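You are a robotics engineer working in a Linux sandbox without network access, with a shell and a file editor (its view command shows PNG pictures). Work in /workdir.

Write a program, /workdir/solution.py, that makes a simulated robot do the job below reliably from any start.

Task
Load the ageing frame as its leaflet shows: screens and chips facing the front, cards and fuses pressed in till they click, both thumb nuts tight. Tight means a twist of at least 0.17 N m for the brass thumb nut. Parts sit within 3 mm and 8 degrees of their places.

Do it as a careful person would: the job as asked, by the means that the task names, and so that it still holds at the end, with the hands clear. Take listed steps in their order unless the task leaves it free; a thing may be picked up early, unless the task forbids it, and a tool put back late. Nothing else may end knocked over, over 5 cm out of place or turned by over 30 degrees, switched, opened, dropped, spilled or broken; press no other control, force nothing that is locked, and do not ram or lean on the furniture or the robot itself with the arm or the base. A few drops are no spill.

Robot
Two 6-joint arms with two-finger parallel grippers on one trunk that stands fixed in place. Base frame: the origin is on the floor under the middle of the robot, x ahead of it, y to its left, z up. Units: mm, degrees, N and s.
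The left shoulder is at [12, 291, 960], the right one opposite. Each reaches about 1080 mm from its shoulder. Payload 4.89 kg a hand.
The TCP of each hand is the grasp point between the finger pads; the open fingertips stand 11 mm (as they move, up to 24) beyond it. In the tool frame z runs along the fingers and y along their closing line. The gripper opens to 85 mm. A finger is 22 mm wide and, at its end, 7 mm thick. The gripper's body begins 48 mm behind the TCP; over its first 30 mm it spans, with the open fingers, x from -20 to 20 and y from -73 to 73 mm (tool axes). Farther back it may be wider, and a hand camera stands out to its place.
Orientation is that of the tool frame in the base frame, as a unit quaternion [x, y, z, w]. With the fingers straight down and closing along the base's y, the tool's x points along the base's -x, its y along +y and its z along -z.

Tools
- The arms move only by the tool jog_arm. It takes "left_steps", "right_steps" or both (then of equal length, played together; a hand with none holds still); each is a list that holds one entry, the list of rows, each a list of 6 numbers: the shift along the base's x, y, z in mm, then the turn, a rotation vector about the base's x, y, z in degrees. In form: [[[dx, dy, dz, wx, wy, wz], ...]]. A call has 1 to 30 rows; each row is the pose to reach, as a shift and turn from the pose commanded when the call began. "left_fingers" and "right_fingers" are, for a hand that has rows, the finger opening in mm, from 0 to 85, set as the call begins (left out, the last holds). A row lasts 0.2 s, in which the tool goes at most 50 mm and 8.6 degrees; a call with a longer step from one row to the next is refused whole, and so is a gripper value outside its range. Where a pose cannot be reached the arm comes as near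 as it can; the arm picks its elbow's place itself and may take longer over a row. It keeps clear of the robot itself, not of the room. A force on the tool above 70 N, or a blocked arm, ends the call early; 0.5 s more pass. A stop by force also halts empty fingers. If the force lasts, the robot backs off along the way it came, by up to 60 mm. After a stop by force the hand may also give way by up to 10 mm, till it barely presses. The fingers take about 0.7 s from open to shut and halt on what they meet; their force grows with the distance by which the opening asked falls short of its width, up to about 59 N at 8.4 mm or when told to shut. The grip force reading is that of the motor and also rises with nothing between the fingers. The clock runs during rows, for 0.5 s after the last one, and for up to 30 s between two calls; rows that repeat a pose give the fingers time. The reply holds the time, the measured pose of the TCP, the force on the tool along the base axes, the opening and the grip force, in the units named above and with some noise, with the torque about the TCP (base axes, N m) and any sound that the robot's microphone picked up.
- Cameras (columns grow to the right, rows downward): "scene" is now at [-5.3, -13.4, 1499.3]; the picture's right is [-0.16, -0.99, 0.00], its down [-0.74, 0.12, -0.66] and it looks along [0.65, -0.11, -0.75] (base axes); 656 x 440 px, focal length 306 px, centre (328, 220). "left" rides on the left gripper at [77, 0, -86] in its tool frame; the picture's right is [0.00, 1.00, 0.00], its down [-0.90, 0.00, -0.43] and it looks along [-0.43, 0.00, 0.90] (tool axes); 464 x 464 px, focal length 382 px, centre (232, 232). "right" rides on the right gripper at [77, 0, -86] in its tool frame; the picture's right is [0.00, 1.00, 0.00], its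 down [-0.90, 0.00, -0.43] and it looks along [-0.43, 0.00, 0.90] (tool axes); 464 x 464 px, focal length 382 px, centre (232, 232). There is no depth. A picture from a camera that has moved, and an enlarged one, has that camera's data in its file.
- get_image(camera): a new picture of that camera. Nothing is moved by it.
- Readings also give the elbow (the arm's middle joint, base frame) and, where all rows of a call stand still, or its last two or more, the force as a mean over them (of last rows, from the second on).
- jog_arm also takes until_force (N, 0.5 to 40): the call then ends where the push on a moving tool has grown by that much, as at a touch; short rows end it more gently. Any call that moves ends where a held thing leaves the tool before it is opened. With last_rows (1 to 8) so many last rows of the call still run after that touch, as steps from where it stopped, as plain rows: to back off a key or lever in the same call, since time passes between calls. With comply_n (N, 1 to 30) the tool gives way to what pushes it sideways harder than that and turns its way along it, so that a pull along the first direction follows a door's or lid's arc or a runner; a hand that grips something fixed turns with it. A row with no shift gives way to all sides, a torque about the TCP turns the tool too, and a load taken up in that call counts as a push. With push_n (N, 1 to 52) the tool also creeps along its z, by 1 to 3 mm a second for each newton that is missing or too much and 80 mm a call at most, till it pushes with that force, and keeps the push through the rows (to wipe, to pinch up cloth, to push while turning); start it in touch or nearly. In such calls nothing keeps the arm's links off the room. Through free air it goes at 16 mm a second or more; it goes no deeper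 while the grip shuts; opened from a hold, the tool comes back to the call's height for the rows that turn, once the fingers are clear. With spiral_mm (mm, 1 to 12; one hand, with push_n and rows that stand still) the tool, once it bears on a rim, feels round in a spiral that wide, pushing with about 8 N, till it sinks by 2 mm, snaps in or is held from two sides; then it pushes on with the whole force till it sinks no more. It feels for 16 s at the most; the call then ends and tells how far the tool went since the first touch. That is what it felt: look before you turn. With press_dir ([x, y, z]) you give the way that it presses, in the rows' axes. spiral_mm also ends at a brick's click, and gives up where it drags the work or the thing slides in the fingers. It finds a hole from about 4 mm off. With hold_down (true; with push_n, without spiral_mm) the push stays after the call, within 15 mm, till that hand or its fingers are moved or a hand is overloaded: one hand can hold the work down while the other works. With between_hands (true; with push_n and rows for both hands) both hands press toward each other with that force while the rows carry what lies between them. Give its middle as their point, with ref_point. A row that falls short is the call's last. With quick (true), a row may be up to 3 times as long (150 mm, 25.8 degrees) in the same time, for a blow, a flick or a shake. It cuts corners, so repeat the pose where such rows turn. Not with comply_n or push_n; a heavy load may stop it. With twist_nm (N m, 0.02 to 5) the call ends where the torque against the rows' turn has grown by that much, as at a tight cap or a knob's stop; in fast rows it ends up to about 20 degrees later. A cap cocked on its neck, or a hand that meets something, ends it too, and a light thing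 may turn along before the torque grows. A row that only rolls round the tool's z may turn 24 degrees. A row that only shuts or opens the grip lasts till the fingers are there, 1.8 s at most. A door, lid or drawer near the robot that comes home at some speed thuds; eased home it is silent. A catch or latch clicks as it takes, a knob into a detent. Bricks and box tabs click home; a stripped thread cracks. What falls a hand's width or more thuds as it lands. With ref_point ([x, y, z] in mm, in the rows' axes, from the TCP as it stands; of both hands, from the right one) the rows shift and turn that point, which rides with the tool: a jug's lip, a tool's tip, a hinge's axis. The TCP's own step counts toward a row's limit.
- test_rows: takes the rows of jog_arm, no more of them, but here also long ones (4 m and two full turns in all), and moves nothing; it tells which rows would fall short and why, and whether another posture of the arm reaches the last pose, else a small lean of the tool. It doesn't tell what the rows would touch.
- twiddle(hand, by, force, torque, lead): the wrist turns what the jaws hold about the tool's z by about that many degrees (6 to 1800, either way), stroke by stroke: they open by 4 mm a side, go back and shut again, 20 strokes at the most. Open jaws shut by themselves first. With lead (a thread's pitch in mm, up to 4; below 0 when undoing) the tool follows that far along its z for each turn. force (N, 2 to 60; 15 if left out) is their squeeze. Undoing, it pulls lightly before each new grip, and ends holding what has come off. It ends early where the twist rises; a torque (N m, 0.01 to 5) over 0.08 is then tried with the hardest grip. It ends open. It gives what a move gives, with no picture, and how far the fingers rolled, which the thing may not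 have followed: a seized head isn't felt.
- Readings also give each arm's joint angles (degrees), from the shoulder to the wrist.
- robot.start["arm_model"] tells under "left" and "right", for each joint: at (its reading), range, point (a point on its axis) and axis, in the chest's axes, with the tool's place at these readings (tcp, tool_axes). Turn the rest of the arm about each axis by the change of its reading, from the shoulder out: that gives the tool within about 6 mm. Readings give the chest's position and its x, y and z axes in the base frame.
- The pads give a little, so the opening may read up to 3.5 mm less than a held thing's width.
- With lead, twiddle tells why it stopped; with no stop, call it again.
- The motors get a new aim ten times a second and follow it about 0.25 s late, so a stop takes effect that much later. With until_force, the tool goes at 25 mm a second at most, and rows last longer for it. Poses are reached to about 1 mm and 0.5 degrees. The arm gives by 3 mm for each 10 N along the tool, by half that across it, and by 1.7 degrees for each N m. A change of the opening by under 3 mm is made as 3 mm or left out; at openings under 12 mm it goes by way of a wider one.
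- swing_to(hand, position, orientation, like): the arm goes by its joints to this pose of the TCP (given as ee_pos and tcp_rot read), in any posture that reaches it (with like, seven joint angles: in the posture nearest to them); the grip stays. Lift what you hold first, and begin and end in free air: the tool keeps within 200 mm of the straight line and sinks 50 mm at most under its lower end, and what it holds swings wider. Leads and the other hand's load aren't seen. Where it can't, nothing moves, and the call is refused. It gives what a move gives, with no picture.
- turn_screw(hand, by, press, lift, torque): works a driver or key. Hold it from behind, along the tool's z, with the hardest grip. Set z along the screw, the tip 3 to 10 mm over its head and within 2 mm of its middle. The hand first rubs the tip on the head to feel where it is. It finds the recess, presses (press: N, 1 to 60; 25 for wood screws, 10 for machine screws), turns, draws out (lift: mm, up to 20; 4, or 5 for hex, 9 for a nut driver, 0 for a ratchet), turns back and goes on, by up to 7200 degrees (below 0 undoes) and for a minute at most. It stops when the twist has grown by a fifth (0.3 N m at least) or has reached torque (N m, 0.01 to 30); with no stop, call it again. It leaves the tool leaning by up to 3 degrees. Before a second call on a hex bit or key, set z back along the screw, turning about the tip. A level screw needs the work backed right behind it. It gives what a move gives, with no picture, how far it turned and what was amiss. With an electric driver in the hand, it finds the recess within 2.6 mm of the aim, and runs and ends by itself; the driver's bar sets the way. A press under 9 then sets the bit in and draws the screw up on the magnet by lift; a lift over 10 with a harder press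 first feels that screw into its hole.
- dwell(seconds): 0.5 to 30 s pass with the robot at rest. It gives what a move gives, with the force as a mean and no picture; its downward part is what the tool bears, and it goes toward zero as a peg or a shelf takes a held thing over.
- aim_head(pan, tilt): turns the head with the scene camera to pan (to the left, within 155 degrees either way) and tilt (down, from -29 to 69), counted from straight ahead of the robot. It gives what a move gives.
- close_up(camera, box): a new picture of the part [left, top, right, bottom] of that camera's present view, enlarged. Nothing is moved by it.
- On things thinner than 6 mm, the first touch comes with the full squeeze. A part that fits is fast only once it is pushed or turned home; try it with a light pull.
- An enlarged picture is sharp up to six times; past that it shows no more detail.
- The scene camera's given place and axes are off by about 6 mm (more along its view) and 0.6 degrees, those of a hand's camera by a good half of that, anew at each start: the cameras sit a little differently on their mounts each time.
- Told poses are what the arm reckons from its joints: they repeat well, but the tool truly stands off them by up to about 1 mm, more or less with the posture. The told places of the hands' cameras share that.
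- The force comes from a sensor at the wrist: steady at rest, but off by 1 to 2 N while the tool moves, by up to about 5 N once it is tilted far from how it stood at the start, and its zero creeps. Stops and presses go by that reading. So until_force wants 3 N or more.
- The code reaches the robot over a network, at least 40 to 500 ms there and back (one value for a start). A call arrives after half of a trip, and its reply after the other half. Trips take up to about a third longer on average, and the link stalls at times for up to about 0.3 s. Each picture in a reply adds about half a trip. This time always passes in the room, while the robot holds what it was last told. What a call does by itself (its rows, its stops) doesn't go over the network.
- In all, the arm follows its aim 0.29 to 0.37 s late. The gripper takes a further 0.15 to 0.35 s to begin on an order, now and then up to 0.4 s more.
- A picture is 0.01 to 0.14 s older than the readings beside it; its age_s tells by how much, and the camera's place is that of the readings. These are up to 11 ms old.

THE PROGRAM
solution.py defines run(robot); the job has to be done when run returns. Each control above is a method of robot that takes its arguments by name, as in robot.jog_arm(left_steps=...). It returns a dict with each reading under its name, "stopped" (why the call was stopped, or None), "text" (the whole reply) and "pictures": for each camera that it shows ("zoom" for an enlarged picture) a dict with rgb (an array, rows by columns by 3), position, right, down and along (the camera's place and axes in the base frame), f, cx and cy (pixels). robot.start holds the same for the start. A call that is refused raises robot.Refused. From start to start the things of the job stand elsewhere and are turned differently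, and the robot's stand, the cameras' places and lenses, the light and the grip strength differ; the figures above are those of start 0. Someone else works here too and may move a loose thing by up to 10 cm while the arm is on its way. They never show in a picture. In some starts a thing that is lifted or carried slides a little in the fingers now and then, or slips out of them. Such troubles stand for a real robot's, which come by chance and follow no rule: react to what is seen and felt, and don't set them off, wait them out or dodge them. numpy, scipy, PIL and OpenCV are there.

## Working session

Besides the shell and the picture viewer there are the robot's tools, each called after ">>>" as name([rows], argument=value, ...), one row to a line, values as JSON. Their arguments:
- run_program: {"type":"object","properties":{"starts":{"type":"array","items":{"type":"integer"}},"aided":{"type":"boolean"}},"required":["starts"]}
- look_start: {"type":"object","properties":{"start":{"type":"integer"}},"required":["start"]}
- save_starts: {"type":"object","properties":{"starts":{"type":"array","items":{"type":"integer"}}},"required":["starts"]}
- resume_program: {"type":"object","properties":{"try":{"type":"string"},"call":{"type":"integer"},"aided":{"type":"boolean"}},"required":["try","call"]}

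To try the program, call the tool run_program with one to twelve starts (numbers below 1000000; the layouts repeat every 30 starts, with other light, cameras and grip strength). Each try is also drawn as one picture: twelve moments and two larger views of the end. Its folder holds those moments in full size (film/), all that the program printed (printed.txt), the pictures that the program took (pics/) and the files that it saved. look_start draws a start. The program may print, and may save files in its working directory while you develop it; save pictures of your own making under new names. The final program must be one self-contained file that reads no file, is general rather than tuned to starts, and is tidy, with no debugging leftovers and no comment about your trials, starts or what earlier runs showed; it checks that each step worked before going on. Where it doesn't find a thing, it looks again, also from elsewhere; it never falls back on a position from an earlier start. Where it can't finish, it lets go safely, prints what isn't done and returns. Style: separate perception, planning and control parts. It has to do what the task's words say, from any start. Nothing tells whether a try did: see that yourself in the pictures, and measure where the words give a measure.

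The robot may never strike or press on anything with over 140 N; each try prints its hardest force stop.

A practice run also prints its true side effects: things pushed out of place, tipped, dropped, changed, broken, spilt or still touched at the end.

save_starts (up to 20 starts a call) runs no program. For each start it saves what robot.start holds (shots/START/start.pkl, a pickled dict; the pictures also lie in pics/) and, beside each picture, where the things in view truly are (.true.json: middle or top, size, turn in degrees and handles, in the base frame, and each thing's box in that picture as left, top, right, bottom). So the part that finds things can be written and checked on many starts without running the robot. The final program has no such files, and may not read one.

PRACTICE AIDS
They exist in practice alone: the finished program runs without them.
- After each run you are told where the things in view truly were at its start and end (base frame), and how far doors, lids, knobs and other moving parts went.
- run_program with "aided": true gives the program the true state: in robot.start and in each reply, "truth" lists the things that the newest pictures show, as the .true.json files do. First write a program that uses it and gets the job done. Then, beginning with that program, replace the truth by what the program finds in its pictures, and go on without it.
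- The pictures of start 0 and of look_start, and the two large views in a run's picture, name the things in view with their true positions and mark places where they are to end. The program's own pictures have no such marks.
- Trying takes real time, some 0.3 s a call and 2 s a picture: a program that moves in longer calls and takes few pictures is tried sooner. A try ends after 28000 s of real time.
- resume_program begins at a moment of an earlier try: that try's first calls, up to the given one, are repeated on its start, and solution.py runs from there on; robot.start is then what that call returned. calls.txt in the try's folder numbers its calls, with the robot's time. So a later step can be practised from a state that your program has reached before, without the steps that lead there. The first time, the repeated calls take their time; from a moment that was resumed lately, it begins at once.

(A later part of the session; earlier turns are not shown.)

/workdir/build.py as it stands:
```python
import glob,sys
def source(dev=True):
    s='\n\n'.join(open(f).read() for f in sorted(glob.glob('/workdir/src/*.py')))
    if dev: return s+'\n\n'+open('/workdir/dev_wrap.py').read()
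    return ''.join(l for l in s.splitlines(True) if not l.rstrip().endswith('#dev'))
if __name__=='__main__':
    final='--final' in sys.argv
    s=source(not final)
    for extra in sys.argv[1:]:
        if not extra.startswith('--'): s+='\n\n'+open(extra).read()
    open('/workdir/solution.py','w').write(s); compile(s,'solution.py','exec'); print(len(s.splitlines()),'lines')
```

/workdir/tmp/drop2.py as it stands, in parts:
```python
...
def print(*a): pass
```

```bash
cd /workdir && ls && cp -r src src_run44 2>/dev/null; grep "TEST closely" runs/044_*/log.txt | head -40; wc -l src/*.py
```

```text
build.py
dev.py
dev_wrap.py
grab.py
lg.sh
lib0.py
m1.py
m2.py
m3.py
m4.py
m5.py
m6.py
off.py
pic.py
pics
replay.py
rsheet.py
runs
sheet.py
shots
solution.py
src
src_run19
src_run21
src_run24
src_run26
src_run27
src_run29
src_run31
src_run33
src_run37
src_run41
start0
tmp
runs/044_start195/log.txt:[620 1327s] TEST closely pattern card (90, -90) [-0.39 -0.12 -0.09 -0.16  0.22  0.04] 0.84 42.00
runs/044_start195/log.txt:[622 1334s] TEST closely pattern card (-90, 90) [ 0.03  0.12 -0.09  0.14 -0.06  0.03] 0.96 40.00
runs/044_start195/log.txt:[624 1341s] TEST closely driver card 1 (90, -90) [-0.05 -0.05 -0.03 -0.06  0.03 -0.01] 0.81 42.00
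runs/044_start195/log.txt:[626 1348s] TEST closely driver card 1 (-90, 90) [ 0.04  0.18 -0.04  0.05 -0.02 -0.01] 1.00 44.00
runs/044_start195/log.txt:[628 1354s] TEST closely driver card 2 (90, -90) [-0.26 -0.17 -0.06 -0.15  0.14  0.02] 0.77 44.00
runs/044_start195/log.txt:[630 1361s] TEST closely driver card 2 (-90, 90) [ 0.05  0.12 -0.03  0.05 -0.01  0.  ] 1.00 42.00
runs/044_start195/log.txt:[632 1368s] TEST closely driver card 3 (90, -90) [-0.3  -0.26 -0.07 -0.18  0.18 -0.  ] 0.78 44.00
runs/044_start195/log.txt:[634 1375s] TEST closely driver card 3 (-90, 90) [ 0.3  -0.01 -0.07  0.06 -0.16 -0.  ] 1.00 42.00
runs/044_start195/log.txt:[636 1382s] TEST closely driver card 4 (90, -90) [-0.23  0.01 -0.03 -0.03  0.12 -0.01] 0.82 42.00
runs/044_start195/log.txt:[638 1388s] TEST closely driver card 4 (-90, 90) [-0.04 -0.02 -0.02 -0.    0.04  0.  ] 1.00 42.00
runs/044_start201/log.txt:[325 658s] TEST closely pattern card (90, -90) [-0.56 -0.25 -0.07 -0.16  0.33  0.  ] 0.77 42.00
runs/044_start201/log.txt:[327 665s] TEST closely pattern card (-90, 90) [ 0.19  0.29 -0.09  0.18 -0.19 -0.01] 0.88 42.00
runs/044_start201/log.txt:[329 672s] TEST closely driver card 1 (90, -90) [-0.15 -0.18 -0.02 -0.06  0.06 -0.  ] 0.91 44.00
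runs/044_start201/log.txt:[331 679s] TEST closely driver card 1 (-90, 90) [ 0.09 -0.12  0.01 -0.05 -0.04  0.01] 0.92 43.00
runs/044_start201/log.txt:[333 686s] TEST closely driver card 2 (90, -90) [-0.4  -0.19 -0.05 -0.11  0.23 -0.03] 0.86 44.00
runs/044_start201/log.txt:[335 692s] TEST closely driver card 2 (-90, 90) [ 0.02 -0.04  0.01 -0.03 -0.03 -0.01] 0.92 43.00
runs/044_start201/log.txt:[337 699s] TEST closely driver card 3 (90, -90) [-0.32 -0.37 -0.06 -0.19  0.18 -0.01] 0.86 44.00
runs/044_start201/log.txt:[339 706s] TEST closely driver card 3 (-90, 90) [ 0.09 -0.09  0.   -0.02 -0.02  0.02] 0.96 42.00
runs/044_start201/log.txt:[341 713s] TEST closely driver card 4 (90, -90) [-0.44 -0.43 -0.08 -0.28  0.27 -0.  ] 0.83 44.00
runs/044_start201/log.txt:[343 720s] TEST closely driver card 4 (-90, 90) [-0.03 -0.2   0.02 -0.1   0.06  0.01] 0.94 43.00
runs/044_start206/log.txt:[590 1299s] TEST closely pattern card (90, -90) [-0.13  0.19  0.01  0.1   0.1  -0.01] 0.83 39.00
runs/044_start206/log.txt:[592 1306s] TEST closely pattern card (-90, 90) [ 0.23  0.14 -0.08  0.14 -0.19  0.02] 0.95 41.00
runs/044_start206/log.txt:[594 1313s] TEST closely driver card 1 (90, -90) [-0.47  0.03 -0.04 -0.02  0.26  0.02] 0.83 44.00
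runs/044_start206/log.txt:[596 1320s] TEST closely driver card 1 (-90, 90) [ 0.06 -0.31  0.03 -0.16 -0.02  0.  ] 1.00 43.00
runs/044_start206/log.txt:[598 1327s] TEST closely driver card 2 (90, -90) [-0.4   0.   -0.04 -0.02  0.24 -0.01] 0.84 42.00
runs/044_start206/log.txt:[600 1334s] TEST closely driver card 2 (-90, 90) [ 0.05 -0.05 -0.01 -0.02 -0.04 -0.01] 1.00 42.00
runs/044_start206/log.txt:[602 1341s] TEST closely driver card 3 (90, -90) [-0.3  -0.16 -0.04 -0.14  0.19 -0.01] 0.87 42.00
runs/044_start206/log.txt:[604 1348s] TEST closely driver card 3 (-90, 90) [-0.06 -0.01 -0.   -0.01  0.03  0.  ] 1.00 42.00
runs/044_start206/log.txt:[606 1354s] TEST closely driver card 4 (90, -90) [-0.33 -0.13 -0.04 -0.14  0.17  0.03] 0.91 43.00
runs/044_start206/log.txt:[608 1362s] TEST closely driver card 4 (-90, 90) [-0.09 -0.21  0.02 -0.12  0.05  0.01] 1.00 42.00
runs/044_start207/log.txt:[604 1544s] TEST closely pattern card (90, -90) [-0.68 -0.24 -0.08 -0.19  0.42  0.02] 0.84 42.00
runs/044_start207/log.txt:[606 1551s] TEST closely pattern card (-90, 90) [ 0.21 -0.01 -0.03  0.09 -0.15  0.01] 0.93 42.00
runs/044_start207/log.txt:[608 1558s] TEST closely driver card 1 (90, -90) [-0.41 -0.15 -0.04 -0.09  0.25 -0.01] 0.83 44.00
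runs/044_start207/log.txt:[610 1565s] TEST closely driver card 1 (-90, 90) [ 0.07 -0.16  0.   -0.06 -0.03  0.01] 0.99 44.00
runs/044_start207/log.txt:[612 1572s] TEST closely driver card 2 (90, -90) [-0.16 -0.16 -0.02 -0.06  0.14 -0.01] 0.81 45.00
runs/044_start207/log.txt:[614 1579s] TEST closely driver card 2 (-90, 90) [-0.03 -0.3   0.03 -0.1   0.04  0.01] 0.98 43.00
runs/044_start207/log.txt:[616 1586s] TEST closely driver card 3 (90, -90) [-0.24 -0.01 -0.02 -0.01  0.13  0.01] 0.91 44.00
runs/044_start207/log.txt:[618 1593s] TEST closely driver card 3 (-90, 90) [-0.11 -0.32  0.04 -0.17  0.09  0.01] 1.00 44.00
runs/044_start207/log.txt:[620 1600s] TEST closely driver card 4 (90, -90) [-0.42  0.18 -0.01  0.1   0.25 -0.  ] 0.88 45.00
runs/044_start207/log.txt:[622 1607s] TEST closely driver card 4 (-90, 90) [ 0.09 -0.31  0.04 -0.13  0.01  0.02] 1.00 44.00
   203 src/10_geometry.py
   165 src/20_kit.py
   259 src/30_outline.py
   318 src/40_finding.py
   118 src/42_fallen.py
   206 src/45_bench.py
    69 src/50_kinematics.py
   194 src/52_grips.py
    46 src/55_routes.py
   213 src/57_planner.py
   164 src/70_control.py
   268 src/74_station.py
   300 src/76_trip.py
    74 src/80_job.py
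  2597 total
```

```bash
cd /workdir && python3 build.py --final && wc solution.py && awk 'length($0)>120' solution.py | head; grep -n "log(\|#dev\|dump_state\|truth\|open(\|pickle\|TEST" solution.py | head; python3 -c "import solution; print('ok')"; cp solution.py tmp/final_v3.py; python3 -m pyflakes solution.py 2>/dev/null | head; sed -n 1,60p solution.py
```

```text
2580 lines
  2580  15859 130882 solution.py
396:        return np.log(rgb.mean(2) + 10) * (1 if name == "light" else -1)
868:    steps = np.log(ndimage.maximum_filter1d(np.abs(np.median(levels[4:] - levels[:-4], axis=1)), 3) / 0.06 + 0.33)
ok
"""Loads the ageing frame as its leaflet shows: cards, fuses, clamp bar, thumb nuts, cradles, displays.

Parts of this file: geometry, the kit's dimensions, perception, planning, control, and the job's steps.
Units are mm, degrees and N. A pose is a 4 x 4 matrix.
"""
import itertools
import re

import cv2
import numpy as np
from scipy import ndimage
from scipy.spatial import KDTree
from scipy.spatial.transform import Rotation

# ======================================================================================================
# Geometry
# ======================================================================================================

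X, Y, Z = np.eye(3)


def turn(rotvec):
    """Pose that turns by a rotation vector."""
    result = np.eye(4)
    result[:3, :3] = Rotation.from_rotvec(np.radians(rotvec)).as_matrix()
    return result


def shift(x=0.0, y=0.0, z=0.0):
    result = np.eye(4)
    result[:3, 3] = x, y, z
    return result


def placed(position, yaw=0.0):
    """Upright pose at a position."""
    return shift(*position) @ turn(Z * yaw)


def nudge(six):
    """Pose from a shift and a rotation vector."""
    return shift(*six[:3]) @ turn(six[3:6])


def inverse(pose):
    result = np.eye(4)
    result[:3, :3] = pose[:3, :3].T
    result[:3, 3] = -pose[:3, :3].T @ pose[:3, 3]
    return result


def carry(pose, points):
    return np.asarray(points, float) @ pose[:3, :3].T + pose[:3, 3]


def rotvec_of(pose):
    return np.degrees(Rotation.from_matrix(pose[:3, :3]).as_rotvec())


def step_between(start, end):
```

>>> run_program(starts=[231,237,238,236,262,263,265,269,302,341,615,7024])

```text
start 231: the program ran to its end; ended at 1418 s after 568 calls; force stops 0; side effects: none; picture: runs/045_start231/film.png
truly, at the start (base frame, mm): brown module cradle middle [638.0, 51.0, 766.0], turned -47.0 degrees; burn-in display middle [529.0, -85.0, 774.0], turned -45.0 degrees; brown module cradle middle [679.0, 82.0, 766.0], turned -46.0 degrees; burn-in display middle [553.0, -61.0, 774.0], turned -45.0 degrees; brown module cradle middle [720.0, 107.0, 766.0], turned -42.0 degrees; burn-in display middle [577.0, -37.0, 774.0], turned -45.0 degrees; brown module cradle middle [742.0, 146.0, 766.0], turned -47.0 degrees; burn-in display middle [601.0, -13.0, 774.0], turned -45.0 degrees; red clamp bar middle [896.0, -61.0, 744.0], turned -48.0 degrees; purple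 blade fuse middle [834.0, -390.0, 755.0], turned -45.0 degrees; green driver card middle [954.0, -288.0, 766.0], turned -45.0 degrees; purple blade fuse middle [858.0, -366.0, 755.0], turned -45.0 degrees; green driver card middle [978.0, -264.0, 766.0], turned -45.0 degrees; purple blade fuse middle [882.0, -342.0, 755.0], turned -45.0 degrees; green driver card middle [1026.0, -216.0, 766.0], turned -45.0 degrees; purple blade fuse middle [906.0, -318.0, 755.0], turned -45.0 degrees
truly, at the end (base frame, mm): brown module cradle middle [790.0, -247.0, 794.0], turned -45.0 degrees; burn-in display middle [824.0, -213.0, 804.0], turned -45.0 degrees; brown module cradle middle [727.0, -117.0, 794.0], turned -45.0 degrees; burn-in display middle [728.0, -117.0, 804.0], turned -45.0 degrees; brown module cradle middle [824.0, -213.0, 794.0], turned -45.0 degrees; burn-in display middle [790.0, -247.0, 804.0], turned -45.0 degrees; brown module cradle middle [693.0, -150.0, 794.0], turned -45.0 degrees; burn-in display middle [694.0, -150.0, 804.0], turned -45.0 degrees; red clamp bar middle [835.0, -105.0, 817.0], turned -45.0 degrees; purple blade fuse middle [784.0, -111.0, 779.0], turned -45.0 degrees; green driver card middle [812.0, -83.0, 790.0], turned -45.0 degrees; purple blade fuse middle [815.0, -143.0, 779.0], turned -45.0 degrees; green driver card middle [844.0, -114.0, 790.0], turned -45.0 degrees; purple blade fuse middle [847.0, -174.0, 779.0], turned -45.0 degrees; green driver card middle [875.0, -145.0, 790.0], turned -45.0 degrees; purple blade fuse middle [878.0, -205.0, 779.0], turned -45.0 degrees
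driver card 3: the grip doesn't suit
thumb nut 1: it doesn't lie as it was last seen
The frame is loaded.

start 237: the program ran to its end; ended at 1519 s after 595 calls; force stops 0; side effects: none; picture: runs/045_start237/film.png
truly, at the start (base frame, mm): brown module cradle middle [402.0, -22.0, 766.0], turned -47.0 degrees; burn-in display middle [317.0, -156.0, 774.0], turned -45.0 degrees; brown module cradle middle [464.0, -7.0, 766.0], turned -44.0 degrees; burn-in display middle [341.0, -132.0, 774.0], turned -45.0 degrees; brown module cradle middle [494.0, 35.0, 766.0], turned -51.0 degrees; burn-in display middle [365.0, -107.0, 774.0], turned -45.0 degrees; brown module cradle middle [542.0, 83.0, 766.0], turned -37.0 degrees; burn-in display middle [389.0, -83.0, 774.0], turned -45.0 degrees; red clamp bar middle [664.0, -132.0, 744.0], turned -43.0 degrees; purple blade fuse middle [621.0, -460.0, 755.0], turned -45.0 degrees; green driver card middle [742.0, -359.0, 766.0], turned -45.0 degrees; purple blade fuse middle [572.0, -417.0, 743.0], turned 94.0 degrees; green driver card middle [766.0, -335.0, 766.0], turned -45.0 degrees; purple blade fuse middle [670.0, -412.0, 755.0], turned -45.0 degrees; green driver card middle [814.0, -287.0, 766.0], turned -45.0 degrees; purple blade fuse middle [694.0, -388.0, 755.0], turned -45.0 degrees
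truly, at the end (base frame, mm): brown module cradle middle [481.0, -221.0, 794.0], turned -45.0 degrees; burn-in display middle [612.0, -284.0, 804.0], turned -45.0 degrees; brown module cradle middle [515.0, -187.0, 794.0], turned -45.0 degrees; burn-in display middle [516.0, -189.0, 804.0], turned -45.0 degrees; brown module cradle middle [578.0, -317.0, 794.0], turned -45.0 degrees; burn-in display middle [578.0, -318.0, 804.0], turned -45.0 degrees; brown module cradle middle [611.0, -283.0, 794.0], turned -45.0 degrees; burn-in display middle [482.0, -222.0, 804.0], turned -45.0 degrees; red clamp bar middle [622.0, -176.0, 817.0], turned -45.0 degrees; purple blade fuse middle [572.0, -182.0, 779.0], turned -45.0 degrees; green driver card middle [600.0, -154.0, 790.0], turned -45.0 degrees; purple blade fuse middle [666.0, -275.0, 779.0], turned 135.0 degrees; green driver card middle [694.0, -247.0, 790.0], turned -45.0 degrees; purple blade fuse middle [635.0, -244.0, 780.0], turned -45.0 degrees; green driver card middle [663.0, -216.0, 790.0], turned -45.0 degrees; blue pattern card middle [561.0, -114.0, 790.0], turned -45.0 degrees
clamp bar: the fingers didn't get hold of it
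The frame is loaded.

start 238: the program ran to its end; ended at 1522 s after 538 calls; force stops 0; side effects: none; picture: runs/045_start238/film.png
truly, at the start (base frame, mm): brown module cradle middle [464.0, -54.0, 766.0], turned -177.0 degrees; burn-in display middle [317.0, -155.0, 774.0], turned -45.0 degrees; brown module cradle middle [426.0, -288.0, 766.0], turned -26.0 degrees; burn-in display middle [341.0, -131.0, 774.0], turned -45.0 degrees; brown module cradle middle [502.0, 42.0, 766.0], turned -49.0 degrees; burn-in display middle [365.0, -107.0, 774.0], turned -45.0 degrees; brown module cradle middle [551.0, 127.0, 766.0], turned -47.0 degrees; burn-in display middle [389.0, -83.0, 774.0], turned -45.0 degrees; red clamp bar middle [698.0, -123.0, 744.0], turned -41.0 degrees; purple blade fuse middle [622.0, -460.0, 755.0], turned -45.0 degrees; green driver card middle [742.0, -359.0, 766.0], turned -45.0 degrees; purple blade fuse middle [646.0, -436.0, 755.0], turned -45.0 degrees; green driver card middle [766.0, -335.0, 766.0], turned -45.0 degrees; purple blade fuse middle [670.0, -412.0, 755.0], turned -45.0 degrees; green driver card middle [814.0, -286.0, 766.0], turned -45.0 degrees; purple blade fuse middle [694.0, -388.0, 755.0], turned -45.0 degrees
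truly, at the end (base frame, mm): brown module cradle middle [482.0, -221.0, 794.0], turned -45.0 degrees; burn-in display middle [613.0, -284.0, 804.0], turned -45.0 degrees; brown module cradle middle [612.0, -283.0, 794.0], turned -45.0 degrees; burn-in display middle [516.0, -188.0, 804.0], turned -45.0 degrees; brown module cradle middle [516.0, -187.0, 794.0], turned -45.0 degrees; burn-in display middle [579.0, -317.0, 804.0], turned -45.0 degrees; brown module cradle middle [578.0, -317.0, 794.0], turned -45.0 degrees; burn-in display middle [483.0, -221.0, 804.0], turned -45.0 degrees; red clamp bar middle [623.0, -176.0, 817.0], turned -45.0 degrees; purple blade fuse middle [572.0, -181.0, 779.0], turned -45.0 degrees; green driver card middle [663.0, -216.0, 790.0], turned -45.0 degrees; purple blade fuse middle [603.0, -213.0, 779.0], turned -45.0 degrees; green driver card middle [631.0, -185.0, 790.0], turned -45.0 degrees; purple blade fuse middle [635.0, -244.0, 779.0], turned -45.0 degrees; green driver card middle [600.0, -153.0, 790.0], turned -45.0 degrees; purple blade fuse middle [666.0, -275.0, 780.0], turned -45.0 degrees
clamp bar: it slipped out of the fingers
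thumb nut 1: the fingers didn't get hold of it
The frame is loaded.

start 236: the program ran to its end; ended at 1527 s after 548 calls; force stops 0; side effects: none; picture: runs/045_start236/film.png
truly, at the start (base frame, mm): brown module cradle middle [549.0, 50.0, 766.0], turned -62.0 degrees; burn-in display middle [458.0, -85.0, 774.0], turned -45.0 degrees; brown module cradle middle [595.0, 90.0, 766.0], turned -49.0 degrees; burn-in display middle [482.0, -61.0, 774.0], turned -45.0 degrees; brown module cradle middle [635.0, 126.0, 766.0], turned -42.0 degrees; burn-in display middle [506.0, -37.0, 774.0], turned -45.0 degrees; brown module cradle middle [684.0, 169.0, 766.0], turned -57.0 degrees; burn-in display middle [530.0, -13.0, 774.0], turned -45.0 degrees; red clamp bar middle [814.0, -70.0, 744.0], turned -45.0 degrees; purple blade fuse middle [830.0, -400.0, 743.0], turned 43.0 degrees; green driver card middle [883.0, -288.0, 766.0], turned -45.0 degrees; purple blade fuse middle [787.0, -366.0, 755.0], turned -45.0 degrees; green driver card middle [907.0, -264.0, 766.0], turned -45.0 degrees; purple blade fuse middle [811.0, -342.0, 755.0], turned -45.0 degrees; green driver card middle [955.0, -216.0, 766.0], turned -45.0 degrees; purple blade fuse middle [835.0, -318.0, 755.0], turned -45.0 degrees
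truly, at the end (base frame, mm): brown module cradle middle [622.0, -151.0, 794.0], turned -45.0 degrees; burn-in display middle [753.0, -214.0, 804.0], turned -45.0 degrees; brown module cradle middle [656.0, -116.0, 794.0], turned -45.0 degrees; burn-in display middle [657.0, -117.0, 804.0], turned -45.0 degrees; brown module cradle middle [753.0, -213.0, 794.0], turned -45.0 degrees; burn-in display middle [720.0, -248.0, 804.0], turned -45.0 degrees; brown module cradle middle [719.0, -247.0, 794.0], turned -45.0 degrees; burn-in display middle [622.0, -151.0, 804.0], turned -45.0 degrees; red clamp bar middle [764.0, -105.0, 817.0], turned -45.0 degrees; purple blade fuse middle [807.0, -205.0, 780.0], turned 135.0 degrees; green driver card middle [742.0, -83.0, 790.0], turned -45.0 degrees; purple blade fuse middle [714.0, -111.0, 779.0], turned -45.0 degrees; green driver card middle [773.0, -114.0, 790.0], turned -45.0 degrees; purple blade fuse middle [745.0, -142.0, 779.0], turned -45.0 degrees; green driver card middle [804.0, -145.0, 790.0], turned -45.0 degrees; purple blade fuse middle [776.0, -173.0, 779.0], turned -45.0 degrees
The frame is loaded.

start 262: the program ran to its end; ended at 1507 s after 544 calls; force stops 0; side effects: none; picture: runs/045_start262/film.png
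truly, at the start (base frame, mm): brown module cradle middle [758.0, 10.0, 766.0], turned 132.0 degrees; burn-in display middle [387.0, -85.0, 774.0], turned -45.0 degrees; brown module cradle middle [514.0, 33.0, 766.0], turned 144.0 degrees; burn-in display middle [411.0, -61.0, 774.0], turned -45.0 degrees; brown module cradle middle [527.0, 91.0, 766.0], turned -40.0 degrees; burn-in display middle [435.0, -37.0, 774.0], turned -45.0 degrees; brown module cradle middle [605.0, 107.0, 766.0], turned -62.0 degrees; burn-in display middle [460.0, -13.0, 774.0], turned -45.0 degrees; red clamp bar middle [753.0, -66.0, 744.0], turned -40.0 degrees; purple blade fuse middle [692.0, -390.0, 755.0], turned -45.0 degrees; green driver card middle [812.0, -288.0, 766.0], turned -45.0 degrees; purple blade fuse middle [624.0, -392.0, 743.0], turned 91.0 degrees; green driver card middle [836.0, -264.0, 766.0], turned -45.0 degrees; purple blade fuse middle [740.0, -342.0, 755.0], turned -45.0 degrees; green driver card middle [884.0, -216.0, 766.0], turned -45.0 degrees; purple blade fuse middle [764.0, -318.0, 755.0], turned -45.0 degrees
truly, at the end (base frame, mm): brown module cradle middle [586.0, -117.0, 794.0], turned -45.0 degrees; burn-in display middle [682.0, -213.0, 804.0], turned -45.0 degrees; brown module cradle middle [649.0, -247.0, 794.0], turned -45.0 degrees; burn-in display middle [587.0, -117.0, 804.0], turned -45.0 degrees; brown module cradle middle [552.0, -150.0, 794.0], turned -45.0 degrees; burn-in display middle [650.0, -247.0, 804.0], turned -45.0 degrees; brown module cradle middle [682.0, -213.0, 794.0], turned -45.0 degrees; burn-in display middle [553.0, -151.0, 804.0], turned -45.0 degrees; red clamp bar middle [694.0, -106.0, 817.0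], turned -45.0 degrees; purple blade fuse middle [643.0, -111.0, 779.0], turned -45.0 degrees; green driver card middle [733.0, -145.0, 790.0], turned -45.0 degrees; purple blade fuse middle [736.0, -205.0, 779.0], turned 135.0 degrees; green driver card middle [671.0, -83.0, 790.0], turned -45.0 degrees; purple blade fuse middle [674.0, -143.0, 779.0], turned -45.0 degrees; green driver card middle [702.0, -114.0, 790.0], turned -45.0 degrees; purple blade fuse middle [705.0, -173.0, 779.0], turned -45.0 degrees
The frame is loaded.

start 263: the program ran to its end; ended at 1434 s after 527 calls; force stops 0; side effects: none; picture: runs/045_start263/film.png
truly, at the start (base frame, mm): brown module cradle middle [469.0, 67.0, 766.0], turned 136.0 degrees; burn-in display middle [387.0, -85.0, 774.0], turned -45.0 degrees; brown module cradle middle [635.0, 129.0, 766.0], turned -41.0 degrees; burn-in display middle [411.0, -61.0, 774.0], turned -45.0 degrees; brown module cradle middle [543.0, 103.0, 766.0], turned 155.0 degrees; burn-in display middle [435.0, -37.0, 774.0], turned -45.0 degrees; brown module cradle middle [635.0, 230.0, 766.0], turned 99.0 degrees; burn-in display middle [460.0, -13.0, 774.0], turned -45.0 degrees; red clamp bar middle [852.0, -74.0, 744.0], turned -42.0 degrees; purple blade fuse middle [677.0, -400.0, 747.0], turned 130.0 degrees; green driver card middle [812.0, -288.0, 766.0], turned -45.0 degrees; purple blade fuse middle [716.0, -366.0, 755.0], turned -45.0 degrees; green driver card middle [836.0, -264.0, 766.0], turned -45.0 degrees; purple blade fuse middle [740.0, -342.0, 755.0], turned -45.0 degrees; green driver card middle [884.0, -216.0, 766.0], turned -45.0 degrees; purple blade fuse middle [764.0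, -318.0, 755.0], turned -45.0 degrees
truly, at the end (base frame, mm): brown module cradle middle [648.0, -247.0, 794.0], turned -45.0 degrees; burn-in display middle [682.0, -213.0, 804.0], turned -45.0 degrees; brown module cradle middle [586.0, -117.0, 794.0], turned -45.0 degrees; burn-in display middle [586.0, -117.0, 804.0], turned -45.0 degrees; brown module cradle middle [552.0, -151.0, 794.0], turned -45.0 degrees; burn-in display middle [648.0, -247.0, 804.0], turned -45.0 degrees; brown module cradle middle [682.0, -213.0, 794.0], turned -45.0 degrees; burn-in display middle [552.0, -151.0, 804.0], turned -45.0 degrees; red clamp bar middle [694.0, -105.0, 817.0], turned -45.0 degrees; purple blade fuse middle [736.0, -204.0, 779.0], turned 135.0 degrees; green driver card middle [702.0, -114.0, 790.0], turned -45.0 degrees; purple blade fuse middle [643.0, -111.0, 779.0], turned -45.0 degrees; green driver card middle [764.0, -176.0, 790.0], turned -45.0 degrees; purple blade fuse middle [674.0, -142.0, 779.0], turned -45.0 degrees; green driver card middle [671.0, -83.0, 790.0], turned -45.0 degrees; purple blade fuse middle [705.0, -173.0, 779.0], turned -45.0 degrees
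The frame is loaded.

start 265: the program ran to its end; ended at 1585 s after 532 calls; force stops 0; side effects: none; picture: runs/045_start265/film.png
truly, at the start (base frame, mm): brown module cradle middle [436.0, 91.0, 766.0], turned -129.0 degrees; burn-in display middle [458.0, -14.0, 774.0], turned -45.0 degrees; brown module cradle middle [581.0, 108.0, 766.0], turned -64.0 degrees; burn-in display middle [482.0, 10.0, 774.0], turned -45.0 degrees; brown module cradle middle [621.0, 188.0, 766.0], turned -61.0 degrees; burn-in display middle [506.0, 34.0, 774.0], turned -45.0 degrees; brown module cradle middle [690.0, 204.0, 766.0], turned -45.0 degrees; burn-in display middle [530.0, 58.0, 774.0], turned -45.0 degrees; red clamp bar middle [838.0, 31.0, 744.0], turned -45.0 degrees; purple blade fuse middle [763.0, -319.0, 755.0], turned -45.0 degrees; green driver card middle [883.0, -217.0, 766.0], turned -45.0 degrees; purple blade fuse middle [889.0, -311.0, 743.0], turned 138.0 degrees; green driver card middle [907.0, -193.0, 766.0], turned -45.0 degrees; purple blade fuse middle [811.0, -271.0, 755.0], turned -45.0 degrees; green driver card middle [955.0, -145.0, 766.0], turned -45.0 degrees; purple blade fuse middle [835.0, -247.0, 755.0], turned -45.0 degrees
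truly, at the end (base frame, mm): brown module cradle middle [622.0, -80.0, 794.0], turned -45.0 degrees; burn-in display middle [753.0, -143.0, 804.0], turned -45.0 degrees; brown module cradle middle [656.0, -46.0, 794.0], turned -45.0 degrees; burn-in display middle [657.0, -46.0, 804.0], turned -45.0 degrees; brown module cradle middle [719.0, -176.0, 794.0], turned -45.0 degrees; burn-in display middle [719.0, -176.0, 804.0], turned -45.0 degrees; brown module cradle middle [752.0, -142.0, 794.0], turned -45.0 degrees; burn-in display middle [623.0, -80.0, 804.0], turned -45.0 degrees; red clamp bar middle [764.0, -35.0, 817.0], turned -45.0 degrees; purple blade fuse middle [713.0, -40.0, 779.0], turned -45.0 degrees; green driver card middle [742.0, -12.0, 790.0], turned -45.0 degrees; purple blade fuse middle [807.0, -134.0, 779.0], turned 135.0 degrees; green driver card middle [773.0, -43.0, 790.0], turned -45.0 degrees; purple blade fuse middle [745.0, -72.0, 779.0], turned -45.0 degrees; green driver card middle [804.0, -74.0, 790.0], turned -45.0 degrees; purple blade fuse middle [776.0, -103.0, 779.0], turned -45.0 degrees
The frame is loaded.

start 269: the program ran to its end; ended at 1516 s after 583 calls; force stops 0; side effects: none; picture: runs/045_start269/film.png
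truly, at the start (base frame, mm): brown module cradle middle [448.0, -60.0, 766.0], turned -36.0 degrees; burn-in display middle [352.0, -191.0, 774.0], turned -45.0 degrees; brown module cradle middle [494.0, 1.0, 766.0], turned -45.0 degrees; burn-in display middle [376.0, -167.0, 774.0], turned -45.0 degrees; brown module cradle middle [721.0, -92.0, 766.0], turned 136.0 degrees; burn-in display middle [400.0, -143.0, 774.0], turned -45.0 degrees; brown module cradle middle [562.0, 50.0, 766.0], turned -39.0 degrees; burn-in display middle [424.0, -119.0, 774.0], turned -45.0 degrees; red clamp bar middle [715.0, -157.0, 744.0], turned -47.0 degrees; purple blade fuse middle [632.0, -508.0, 745.0], turned 88.0 degrees; green driver card middle [777.0, -394.0, 766.0], turned -45.0 degrees; purple blade fuse middle [595.0, -500.0, 743.0], turned -134.0 degrees; green driver card middle [801.0, -370.0, 766.0], turned -45.0 degrees; purple blade fuse middle [705.0, -448.0, 755.0], turned -45.0 degrees; green driver card middle [849.0, -322.0, 766.0], turned -45.0 degrees; purple blade fuse middle [729.0, -424.0, 755.0], turned -45.0 degrees
truly, at the end (base frame, mm): brown module cradle middle [516.0, -257.0, 794.0], turned -45.0 degrees; burn-in display middle [647.0, -320.0, 804.0], turned -45.0 degrees; brown module cradle middle [551.0, -222.0, 794.0], turned -45.0 degrees; burn-in display middle [551.0, -223.0, 804.0], turned -45.0 degrees; brown module cradle middle [613.0, -353.0, 794.0], turned -45.0 degrees; burn-in display middle [614.0, -353.0, 804.0], turned -45.0 degrees; brown module cradle middle [646.0, -319.0, 794.0], turned -45.0 degrees; burn-in display middle [517.0, -257.0, 804.0], turned -45.0 degrees; red clamp bar middle [659.0, -212.0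, 817.0], turned -45.0 degrees; purple blade fuse middle [669.0, -279.0, 779.0], turned 135.0 degrees; green driver card middle [729.0, -282.0, 790.0], turned -45.0 degrees; purple blade fuse middle [701.0, -311.0, 779.0], turned 135.0 degrees; green driver card middle [698.0, -251.0, 790.0], turned -45.0 degrees; purple blade fuse middle [607.0, -217.0, 779.0], turned -45.0 degrees; green driver card middle [636.0, -189.0, 790.0], turned -45.0 degrees; purple blade fuse middle [639.0, -249.0, 779.0], turned -45.0 degrees
fuse 2: it slipped out of the fingers
thumb nut 2: it slipped out of the fingers
The frame is loaded.

start 302: the program ran to its end; ended at 1672 s after 583 calls; force stops 0; side effects: none; picture: runs/045_start302/film.png
truly, at the start (base frame, mm): brown module cradle middle [591.0, 9.0, 766.0], turned -37.0 degrees; burn-in display middle [493.0, -120.0, 774.0], turned -45.0 degrees; brown module cradle middle [635.0, 43.0, 766.0], turned -45.0 degrees; burn-in display middle [518.0, -96.0, 774.0], turned -45.0 degrees; brown module cradle middle [713.0, 80.0, 766.0], turned 141.0 degrees; burn-in display middle [542.0, -72.0, 774.0], turned -45.0 degrees; brown module cradle middle [747.0, 198.0, 766.0], turned 179.0 degrees; burn-in display middle [566.0, -48.0, 774.0], turned -45.0 degrees; red clamp bar middle [860.0, -97.0, 744.0], turned -41.0 degrees; purple blade fuse middle [803.0, -448.0, 745.0], turned 166.0 degrees; green driver card middle [918.0, -323.0, 766.0], turned -45.0 degrees; purple blade fuse middle [822.0, -401.0, 755.0], turned -45.0 degrees; green driver card middle [942.0, -299.0, 766.0], turned -45.0 degrees; purple blade fuse middle [846.0, -377.0, 755.0], turned -45.0 degrees; green driver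 card middle [991.0, -251.0, 766.0], turned -45.0 degrees; purple blade fuse middle [870.0, -353.0, 755.0], turned -45.0 degrees
truly, at the end (base frame, mm): brown module cradle middle [754.0, -282.0, 794.0], turned -45.0 degrees; burn-in display middle [789.0, -249.0, 804.0], turned -45.0 degrees; brown module cradle middle [788.0, -248.0, 794.0], turned -45.0 degrees; burn-in display middle [693.0, -152.0, 804.0], turned -45.0 degrees; brown module cradle middle [692.0, -152.0, 794.0], turned -45.0 degrees; burn-in display middle [754.0, -283.0, 804.0], turned -45.0 degrees; brown module cradle middle [658.0, -186.0, 794.0], turned -45.0 degrees; burn-in display middle [658.0, -186.0, 804.0], turned -45.0 degrees; red clamp bar middle [800.0, -141.0, 817.0], turned -45.0 degrees; purple blade fuse middle [842.0, -240.0, 779.0], turned 135.0 degrees; green driver card middle [777.0, -118.0, 790.0], turned -45.0 degrees; purple blade fuse middle [811.0, -209.0, 779.0], turned -45.0 degrees; green driver card middle [808.0, -149.0, 790.0], turned -45.0 degrees; purple blade fuse middle [749.0, -146.0, 779.0], turned -45.0 degrees; green driver card middle [839.0, -180.0, 790.0], turned -45.0 degrees; purple blade fuse middle [780.0, -178.0, 779.0], turned -45.0 degrees
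fuse 1: it slipped out of the fingers
The frame is loaded.

start 341: the program ran to its end; ended at 1846 s after 690 calls; force stops 0; side effects: none; picture: runs/045_start341/film.png
truly, at the start (base frame, mm): brown module cradle middle [523.0, -51.0, 766.0], turned -40.0 degrees; burn-in display middle [423.0, -191.0, 774.0], turned -45.0 degrees; brown module cradle middle [560.0, -26.0, 766.0], turned -47.0 degrees; burn-in display middle [447.0, -167.0, 774.0], turned -45.0 degrees; brown module cradle middle [601.0, -6.0, 766.0], turned -42.0 degrees; burn-in display middle [471.0, -143.0, 774.0], turned -45.0 degrees; brown module cradle middle [611.0, 67.0, 766.0], turned -25.0 degrees; burn-in display middle [495.0, -119.0, 774.0], turned -45.0 degrees; red clamp bar middle [785.0, -148.0, 744.0], turned 124.0 degrees; purple blade fuse middle [708.0, -508.0, 746.0], turned -152.0 degrees; green driver card middle [848.0, -394.0, 766.0], turned -45.0 degrees; purple blade fuse middle [752.0, -472.0, 755.0], turned -45.0 degrees; green driver card middle [872.0, -370.0, 766.0], turned -45.0 degrees; purple blade fuse middle [752.0, -443.0, 745.0], turned 115.0 degrees; green driver card middle [920.0, -322.0, 766.0], turned -45.0 degrees; purple blade fuse middle [800.0, -424.0, 755.0], turned -45.0 degrees
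truly, at the end (base frame, mm): brown module cradle middle [621.0, -223.0, 794.0], turned -45.0 degrees; burn-in display middle [718.0, -320.0, 804.0], turned -45.0 degrees; brown module cradle middle [683.0, -353.0, 794.0], turned -45.0 degrees; burn-in display middle [622.0, -222.0, 804.0], turned -45.0 degrees; brown module cradle middle [587.0, -257.0, 794.0], turned -45.0 degrees; burn-in display middle [684.0, -354.0, 804.0], turned -45.0 degrees; brown module cradle middle [717.0, -319.0, 794.0], turned -45.0 degrees; burn-in display middle [588.0, -257.0, 804.0], turned -45.0 degrees; red clamp bar middle [728.0, -211.0, 817.0], turned 135.0 degrees; purple blade fuse middle [740.0, -280.0, 779.0], turned 135.0 degrees; green driver card middle [706.0, -189.0, 790.0], turned -45.0 degrees; purple blade fuse middle [678.0, -217.0, 779.0], turned -45.0 degrees; green driver card middle [737.0, -220.0, 790.0], turned -45.0 degrees; purple blade fuse middle [772.0, -311.0, 779.0], turned 135.0 degrees; green driver card middle [800.0, -282.0, 790.0], turned -45.0 degrees; purple blade fuse middle [709.0, -248.0, 779.0], turned 135.0 degrees
fuse 2: it slipped out of the fingers
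The frame is loaded.

start 615: the program ran to its end; ended at 1486 s after 567 calls; force stops 0; side effects: none; picture: runs/045_start615/film.png
truly, at the start (base frame, mm): brown module cradle middle [512.0, 31.0, 766.0], turned -44.0 degrees; burn-in display middle [387.0, -85.0, 774.0], turned -45.0 degrees; brown module cradle middle [530.0, 75.0, 766.0], turned -46.0 degrees; burn-in display middle [411.0, -61.0, 774.0], turned -45.0 degrees; brown module cradle middle [559.0, 135.0, 766.0], turned -42.0 degrees; burn-in display middle [436.0, -37.0, 774.0], turned -45.0 degrees; brown module cradle middle [652.0, 257.0, 766.0], turned 77.0 degrees; burn-in display middle [460.0, -13.0, 774.0], turned -45.0 degrees; red clamp bar middle [792.0, -44.0, 744.0], turned -48.0 degrees; purple blade fuse middle [692.0, -390.0, 755.0], turned -45.0 degrees; green driver card middle [812.0, -288.0, 766.0], turned -45.0 degrees; purple blade fuse middle [716.0, -366.0, 755.0], turned -45.0 degrees; green driver card middle [836.0, -264.0, 766.0], turned -45.0 degrees; purple blade fuse middle [732.0, -321.0, 745.0], turned -98.0 degrees; green driver card middle [885.0, -216.0, 766.0], turned -45.0 degrees; purple blade fuse middle [764.0, -317.0, 755.0], turned -45.0 degrees
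truly, at the end (base frame, mm): brown module cradle middle [552.0, -150.0, 794.0], turned -45.0 degrees; burn-in display middle [683.0, -213.0, 804.0], turned -45.0 degrees; brown module cradle middle [648.0, -246.0, 794.0], turned -45.0 degrees; burn-in display middle [586.0, -118.0, 804.0], turned -45.0 degrees; brown module cradle middle [585.0, -117.0, 794.0], turned -45.0 degrees; burn-in display middle [649.0, -246.0, 804.0], turned -45.0 degrees; brown module cradle middle [682.0, -213.0, 794.0], turned -45.0 degrees; burn-in display middle [552.0, -151.0, 804.0], turned -45.0 degrees; red clamp bar middle [694.0, -105.0, 817.0], turned -45.0 degrees; purple blade fuse middle [643.0, -111.0, 779.0], turned -45.0 degrees; green driver card middle [702.0, -114.0, 790.0], turned -45.0 degrees; purple blade fuse middle [674.0, -142.0, 779.0], turned -45.0 degrees; green driver card middle [671.0, -83.0, 790.0], turned -45.0 degrees; purple blade fuse middle [736.0, -204.0, 779.0], turned 135.0 degrees; green driver card middle [764.0, -176.0, 790.0], turned -45.0 degrees; purple blade fuse middle [705.0, -173.0, 779.0], turned -45.0 degrees
The frame is loaded.

start 7024: the program ran to its end; ended at 1532 s after 614 calls; force stops 0; side effects: none; picture: runs/045_start7024/film.png
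truly, at the start (base frame, mm): brown module cradle middle [370.0, 8.0, 766.0], turned -133.0 degrees; burn-in display middle [352.0, -120.0, 774.0], turned -45.0 degrees; brown module cradle middle [509.0, 42.0, 766.0], turned -29.0 degrees; burn-in display middle [376.0, -96.0, 774.0], turned -45.0 degrees; brown module cradle middle [632.0, -46.0, 766.0], turned -47.0 degrees; burn-in display middle [400.0, -72.0, 774.0], turned -45.0 degrees; brown module cradle middle [562.0, 156.0, 766.0], turned -2.0 degrees; burn-in display middle [424.0, -48.0, 774.0], turned -45.0 degrees; red clamp bar middle [739.0, -75.0, 744.0], turned -45.0 degrees; purple blade fuse middle [634.0, -437.0, 744.0], turned 125.0 degrees; green driver card middle [777.0, -323.0, 766.0], turned -45.0 degrees; purple blade fuse middle [681.0, -401.0, 755.0], turned -45.0 degrees; green driver card middle [801.0, -299.0, 766.0], turned -45.0 degrees; purple blade fuse middle [705.0, -377.0, 755.0], turned -45.0 degrees; green driver card middle [849.0, -251.0, 766.0], turned -45.0 degrees; purple blade fuse middle [729.0, -353.0, 755.0], turned -45.0 degrees
truly, at the end (base frame, mm): brown module cradle middle [613.0, -282.0, 794.0], turned -45.0 degrees; burn-in display middle [647.0, -248.0, 804.0], turned -45.0 degrees; brown module cradle middle [551.0, -152.0, 794.0], turned -45.0 degrees; burn-in display middle [551.0, -153.0, 804.0], turned -45.0 degrees; brown module cradle middle [517.0, -186.0, 794.0], turned -45.0 degrees; burn-in display middle [518.0, -187.0, 804.0], turned -45.0 degrees; brown module cradle middle [647.0, -248.0, 794.0], turned -45.0 degrees; burn-in display middle [614.0, -282.0, 804.0], turned -45.0 degrees; red clamp bar middle [659.0, -140.0, 817.0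], turned -45.0 degrees; purple blade fuse middle [701.0, -240.0, 779.0], turned 135.0 degrees; green driver card middle [667.0, -149.0, 790.0], turned -45.0 degrees; purple blade fuse middle [608.0, -147.0, 779.0], turned -45.0 degrees; green driver card middle [636.0, -118.0, 790.0], turned -45.0 degrees; purple blade fuse middle [639.0, -178.0, 779.0], turned -45.0 degrees; green driver card middle [698.0, -180.0, 790.0], turned -45.0 degrees; purple blade fuse middle [670.0, -209.0, 779.0], turned -45.0 degrees
cradle 3: it slipped out of the fingers
display 3: it didn't go in
The frame is loaded.
```

```bash
cd /workdir && ls runs/045_start231 runs/045_start231/film && tail -5 runs/045_start231/calls.txt && grep -n "twiddle" runs/045_start231/calls.txt | head; cat runs/045_start7024/printed.txt
```

```text
runs/045_start231:
calls.txt
film
film.png
pics
printed.txt
solution.py

runs/045_start231/film:
00_0s.png
01_39s.png
02_86s.png
03_130s.png
04_190s.png
05_272s.png
06_430s.png
07_591s.png
08_867s.png
09_1080s.png
10_1265s.png
11_1418s.png
564 1411.4 s jog_arm
565 1413.8 s jog_arm
566 1413.8 s close_up
567 1417.8 s jog_arm
568 1417.9 s close_up
357:357 756.4 s twiddle
358:358 820.4 s twiddle
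360:360 859.6 s twiddle
379:379 960.5 s twiddle
380:380 1025.1 s twiddle
381:381 1060.8 s twiddle
cradle 3: it slipped out of the fingers
display 3: it didn't go in
The frame is loaded.
```

View /workdir/runs/045_start7024/film.png

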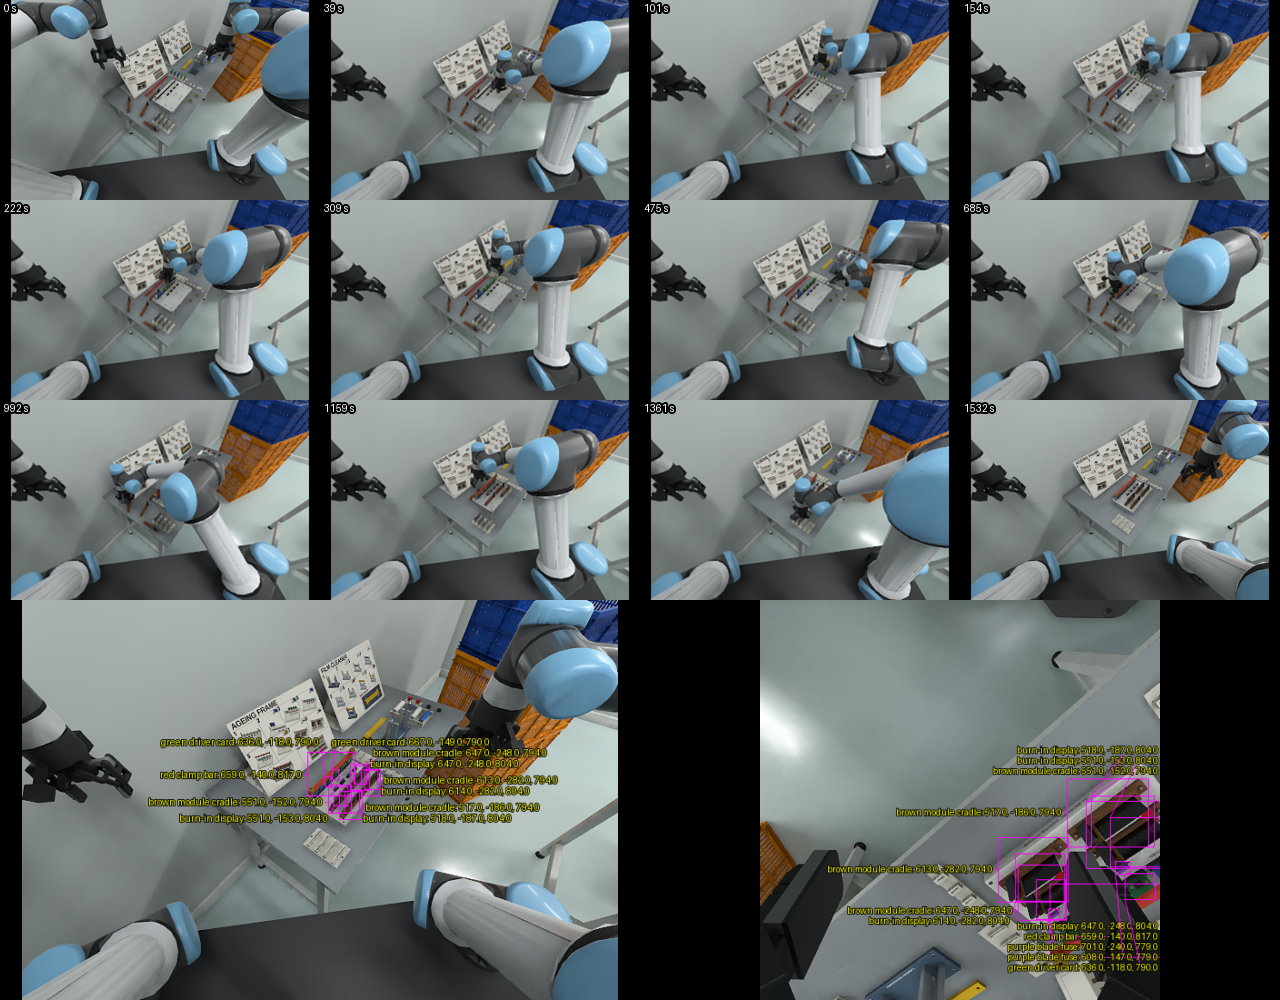

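```bash
cd /workdir && cat src/80_job.py && ls runs/045_start231/pics | tail -12 && cat tmp/ps.py
```

```text
# ======================================================================================================
# The job
# ======================================================================================================

class Job:
    MOVES_PER_SEAT = 24

    def __init__(self, robot):
        self.station = Station(robot)
        self.seats = leaflet_steps()

    def next_move(self, seat):
        """Plans the next move for a seat, after a new look at the bench if a part is missing or nothing suits."""
        station = self.station
        for second_look in (False, True):
            if second_look:
                station.bench.forget(seat.kind)
            if second_look or (station.bench.missing() and not station.bench.surveyed):
                station.survey()
            move = station.planner.plan(seat)
            for thing in [move.thing] if move else station.bench.loose(seat.kind):
                if thing.doubtful:
                    station.study(thing)
                    return None
            if move:
                return move
        raise Trouble(f"no part for {seat.name} was found within reach")

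    def work_on(self, seat):
        """Makes one move for a seat. Where things keep going wrong, it looks the frame and the bench over again."""
        seat.moves += 1
        if seat.moves > self.MOVES_PER_SEAT:
            raise Trouble(f"{seat.name} couldn't be fitted")
        try:
            dump_state(self)  #dev
            move = self.next_move(seat)
            dump_state(self)  #dev
            if move:
                log('MOVE', seat.name, 'seat' if move.seat else ('rest', show(self.station, move.target)), move.arm.side, move.grip.label, move.cost, 'from', show(self.station, move.thing.pose))  #dev
                Trip(self.station, move).run()
        except Mishap as mishap:
            print(f"{seat.name}: {mishap}")
            log('MISHAP', seat.name, str(mishap))  #dev
            seat.mishaps += 1
            if seat.mishaps % 3 == 0:
                self.station.review(self.seats)
                self.station.survey()

    def undone(self):
        return [seat for seat in self.seats if not seat.thing]

    def run(self):
        """Fills the seats in their order. The frame is looked over before the bar covers the cards, and at the end."""
        try:
            self.station.set_up()
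            while self.undone():
                seat = self.undone()[0]
                self.work_on(seat)
                if seat.thing and (not self.undone() or self.undone()[0].kind is BAR):
                    self.station.review(self.seats)
        finally:
            self.station.park(self.station.arms)


def run(robot):
    robot = Logged(robot)  #dev
    job = Job(robot)
    try:
        job.run()
    except (Trouble, Mishap) as trouble:
        print(f"Stopped: {trouble}")
        log('STOPPED', str(trouble))  #dev
    undone = [seat.name for seat in job.undone()]
    print("Not done: " + ", ".join(undone) if undone else "The frame is loaded.")
608_zoom.json
608_zoom.png
609_zoom.json
609_zoom.png
617_zoom.json
617_zoom.png
618_zoom.json
618_zoom.png
622_zoom.json
622_zoom.png
624_zoom.json
624_zoom.png
import glob,sys
sys.path.insert(0,'/workdir')
from sheet import sheet
# ps.py run:start first last cols size [skip tiles]
r,s=sys.argv[1].split(':'); d=glob.glob(f'/workdir/runs/{int(r):03d}_start{s}')[0]+'/pics/'
fs=sorted(glob.glob(d+'*.png'),key=lambda f:int(f.split('/')[-1].split('_')[0]))
num=lambda f:int(f.split('/')[-1].split('_')[0])
a,b=int(sys.argv[2]),int(sys.argv[3])
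fs=[f for f in fs if a<=num(f)<=b]
print(len(fs),[num(f) for f in fs])
sheet(fs,'tmp/a.png',int(sys.argv[4]),int(sys.argv[5]))
```

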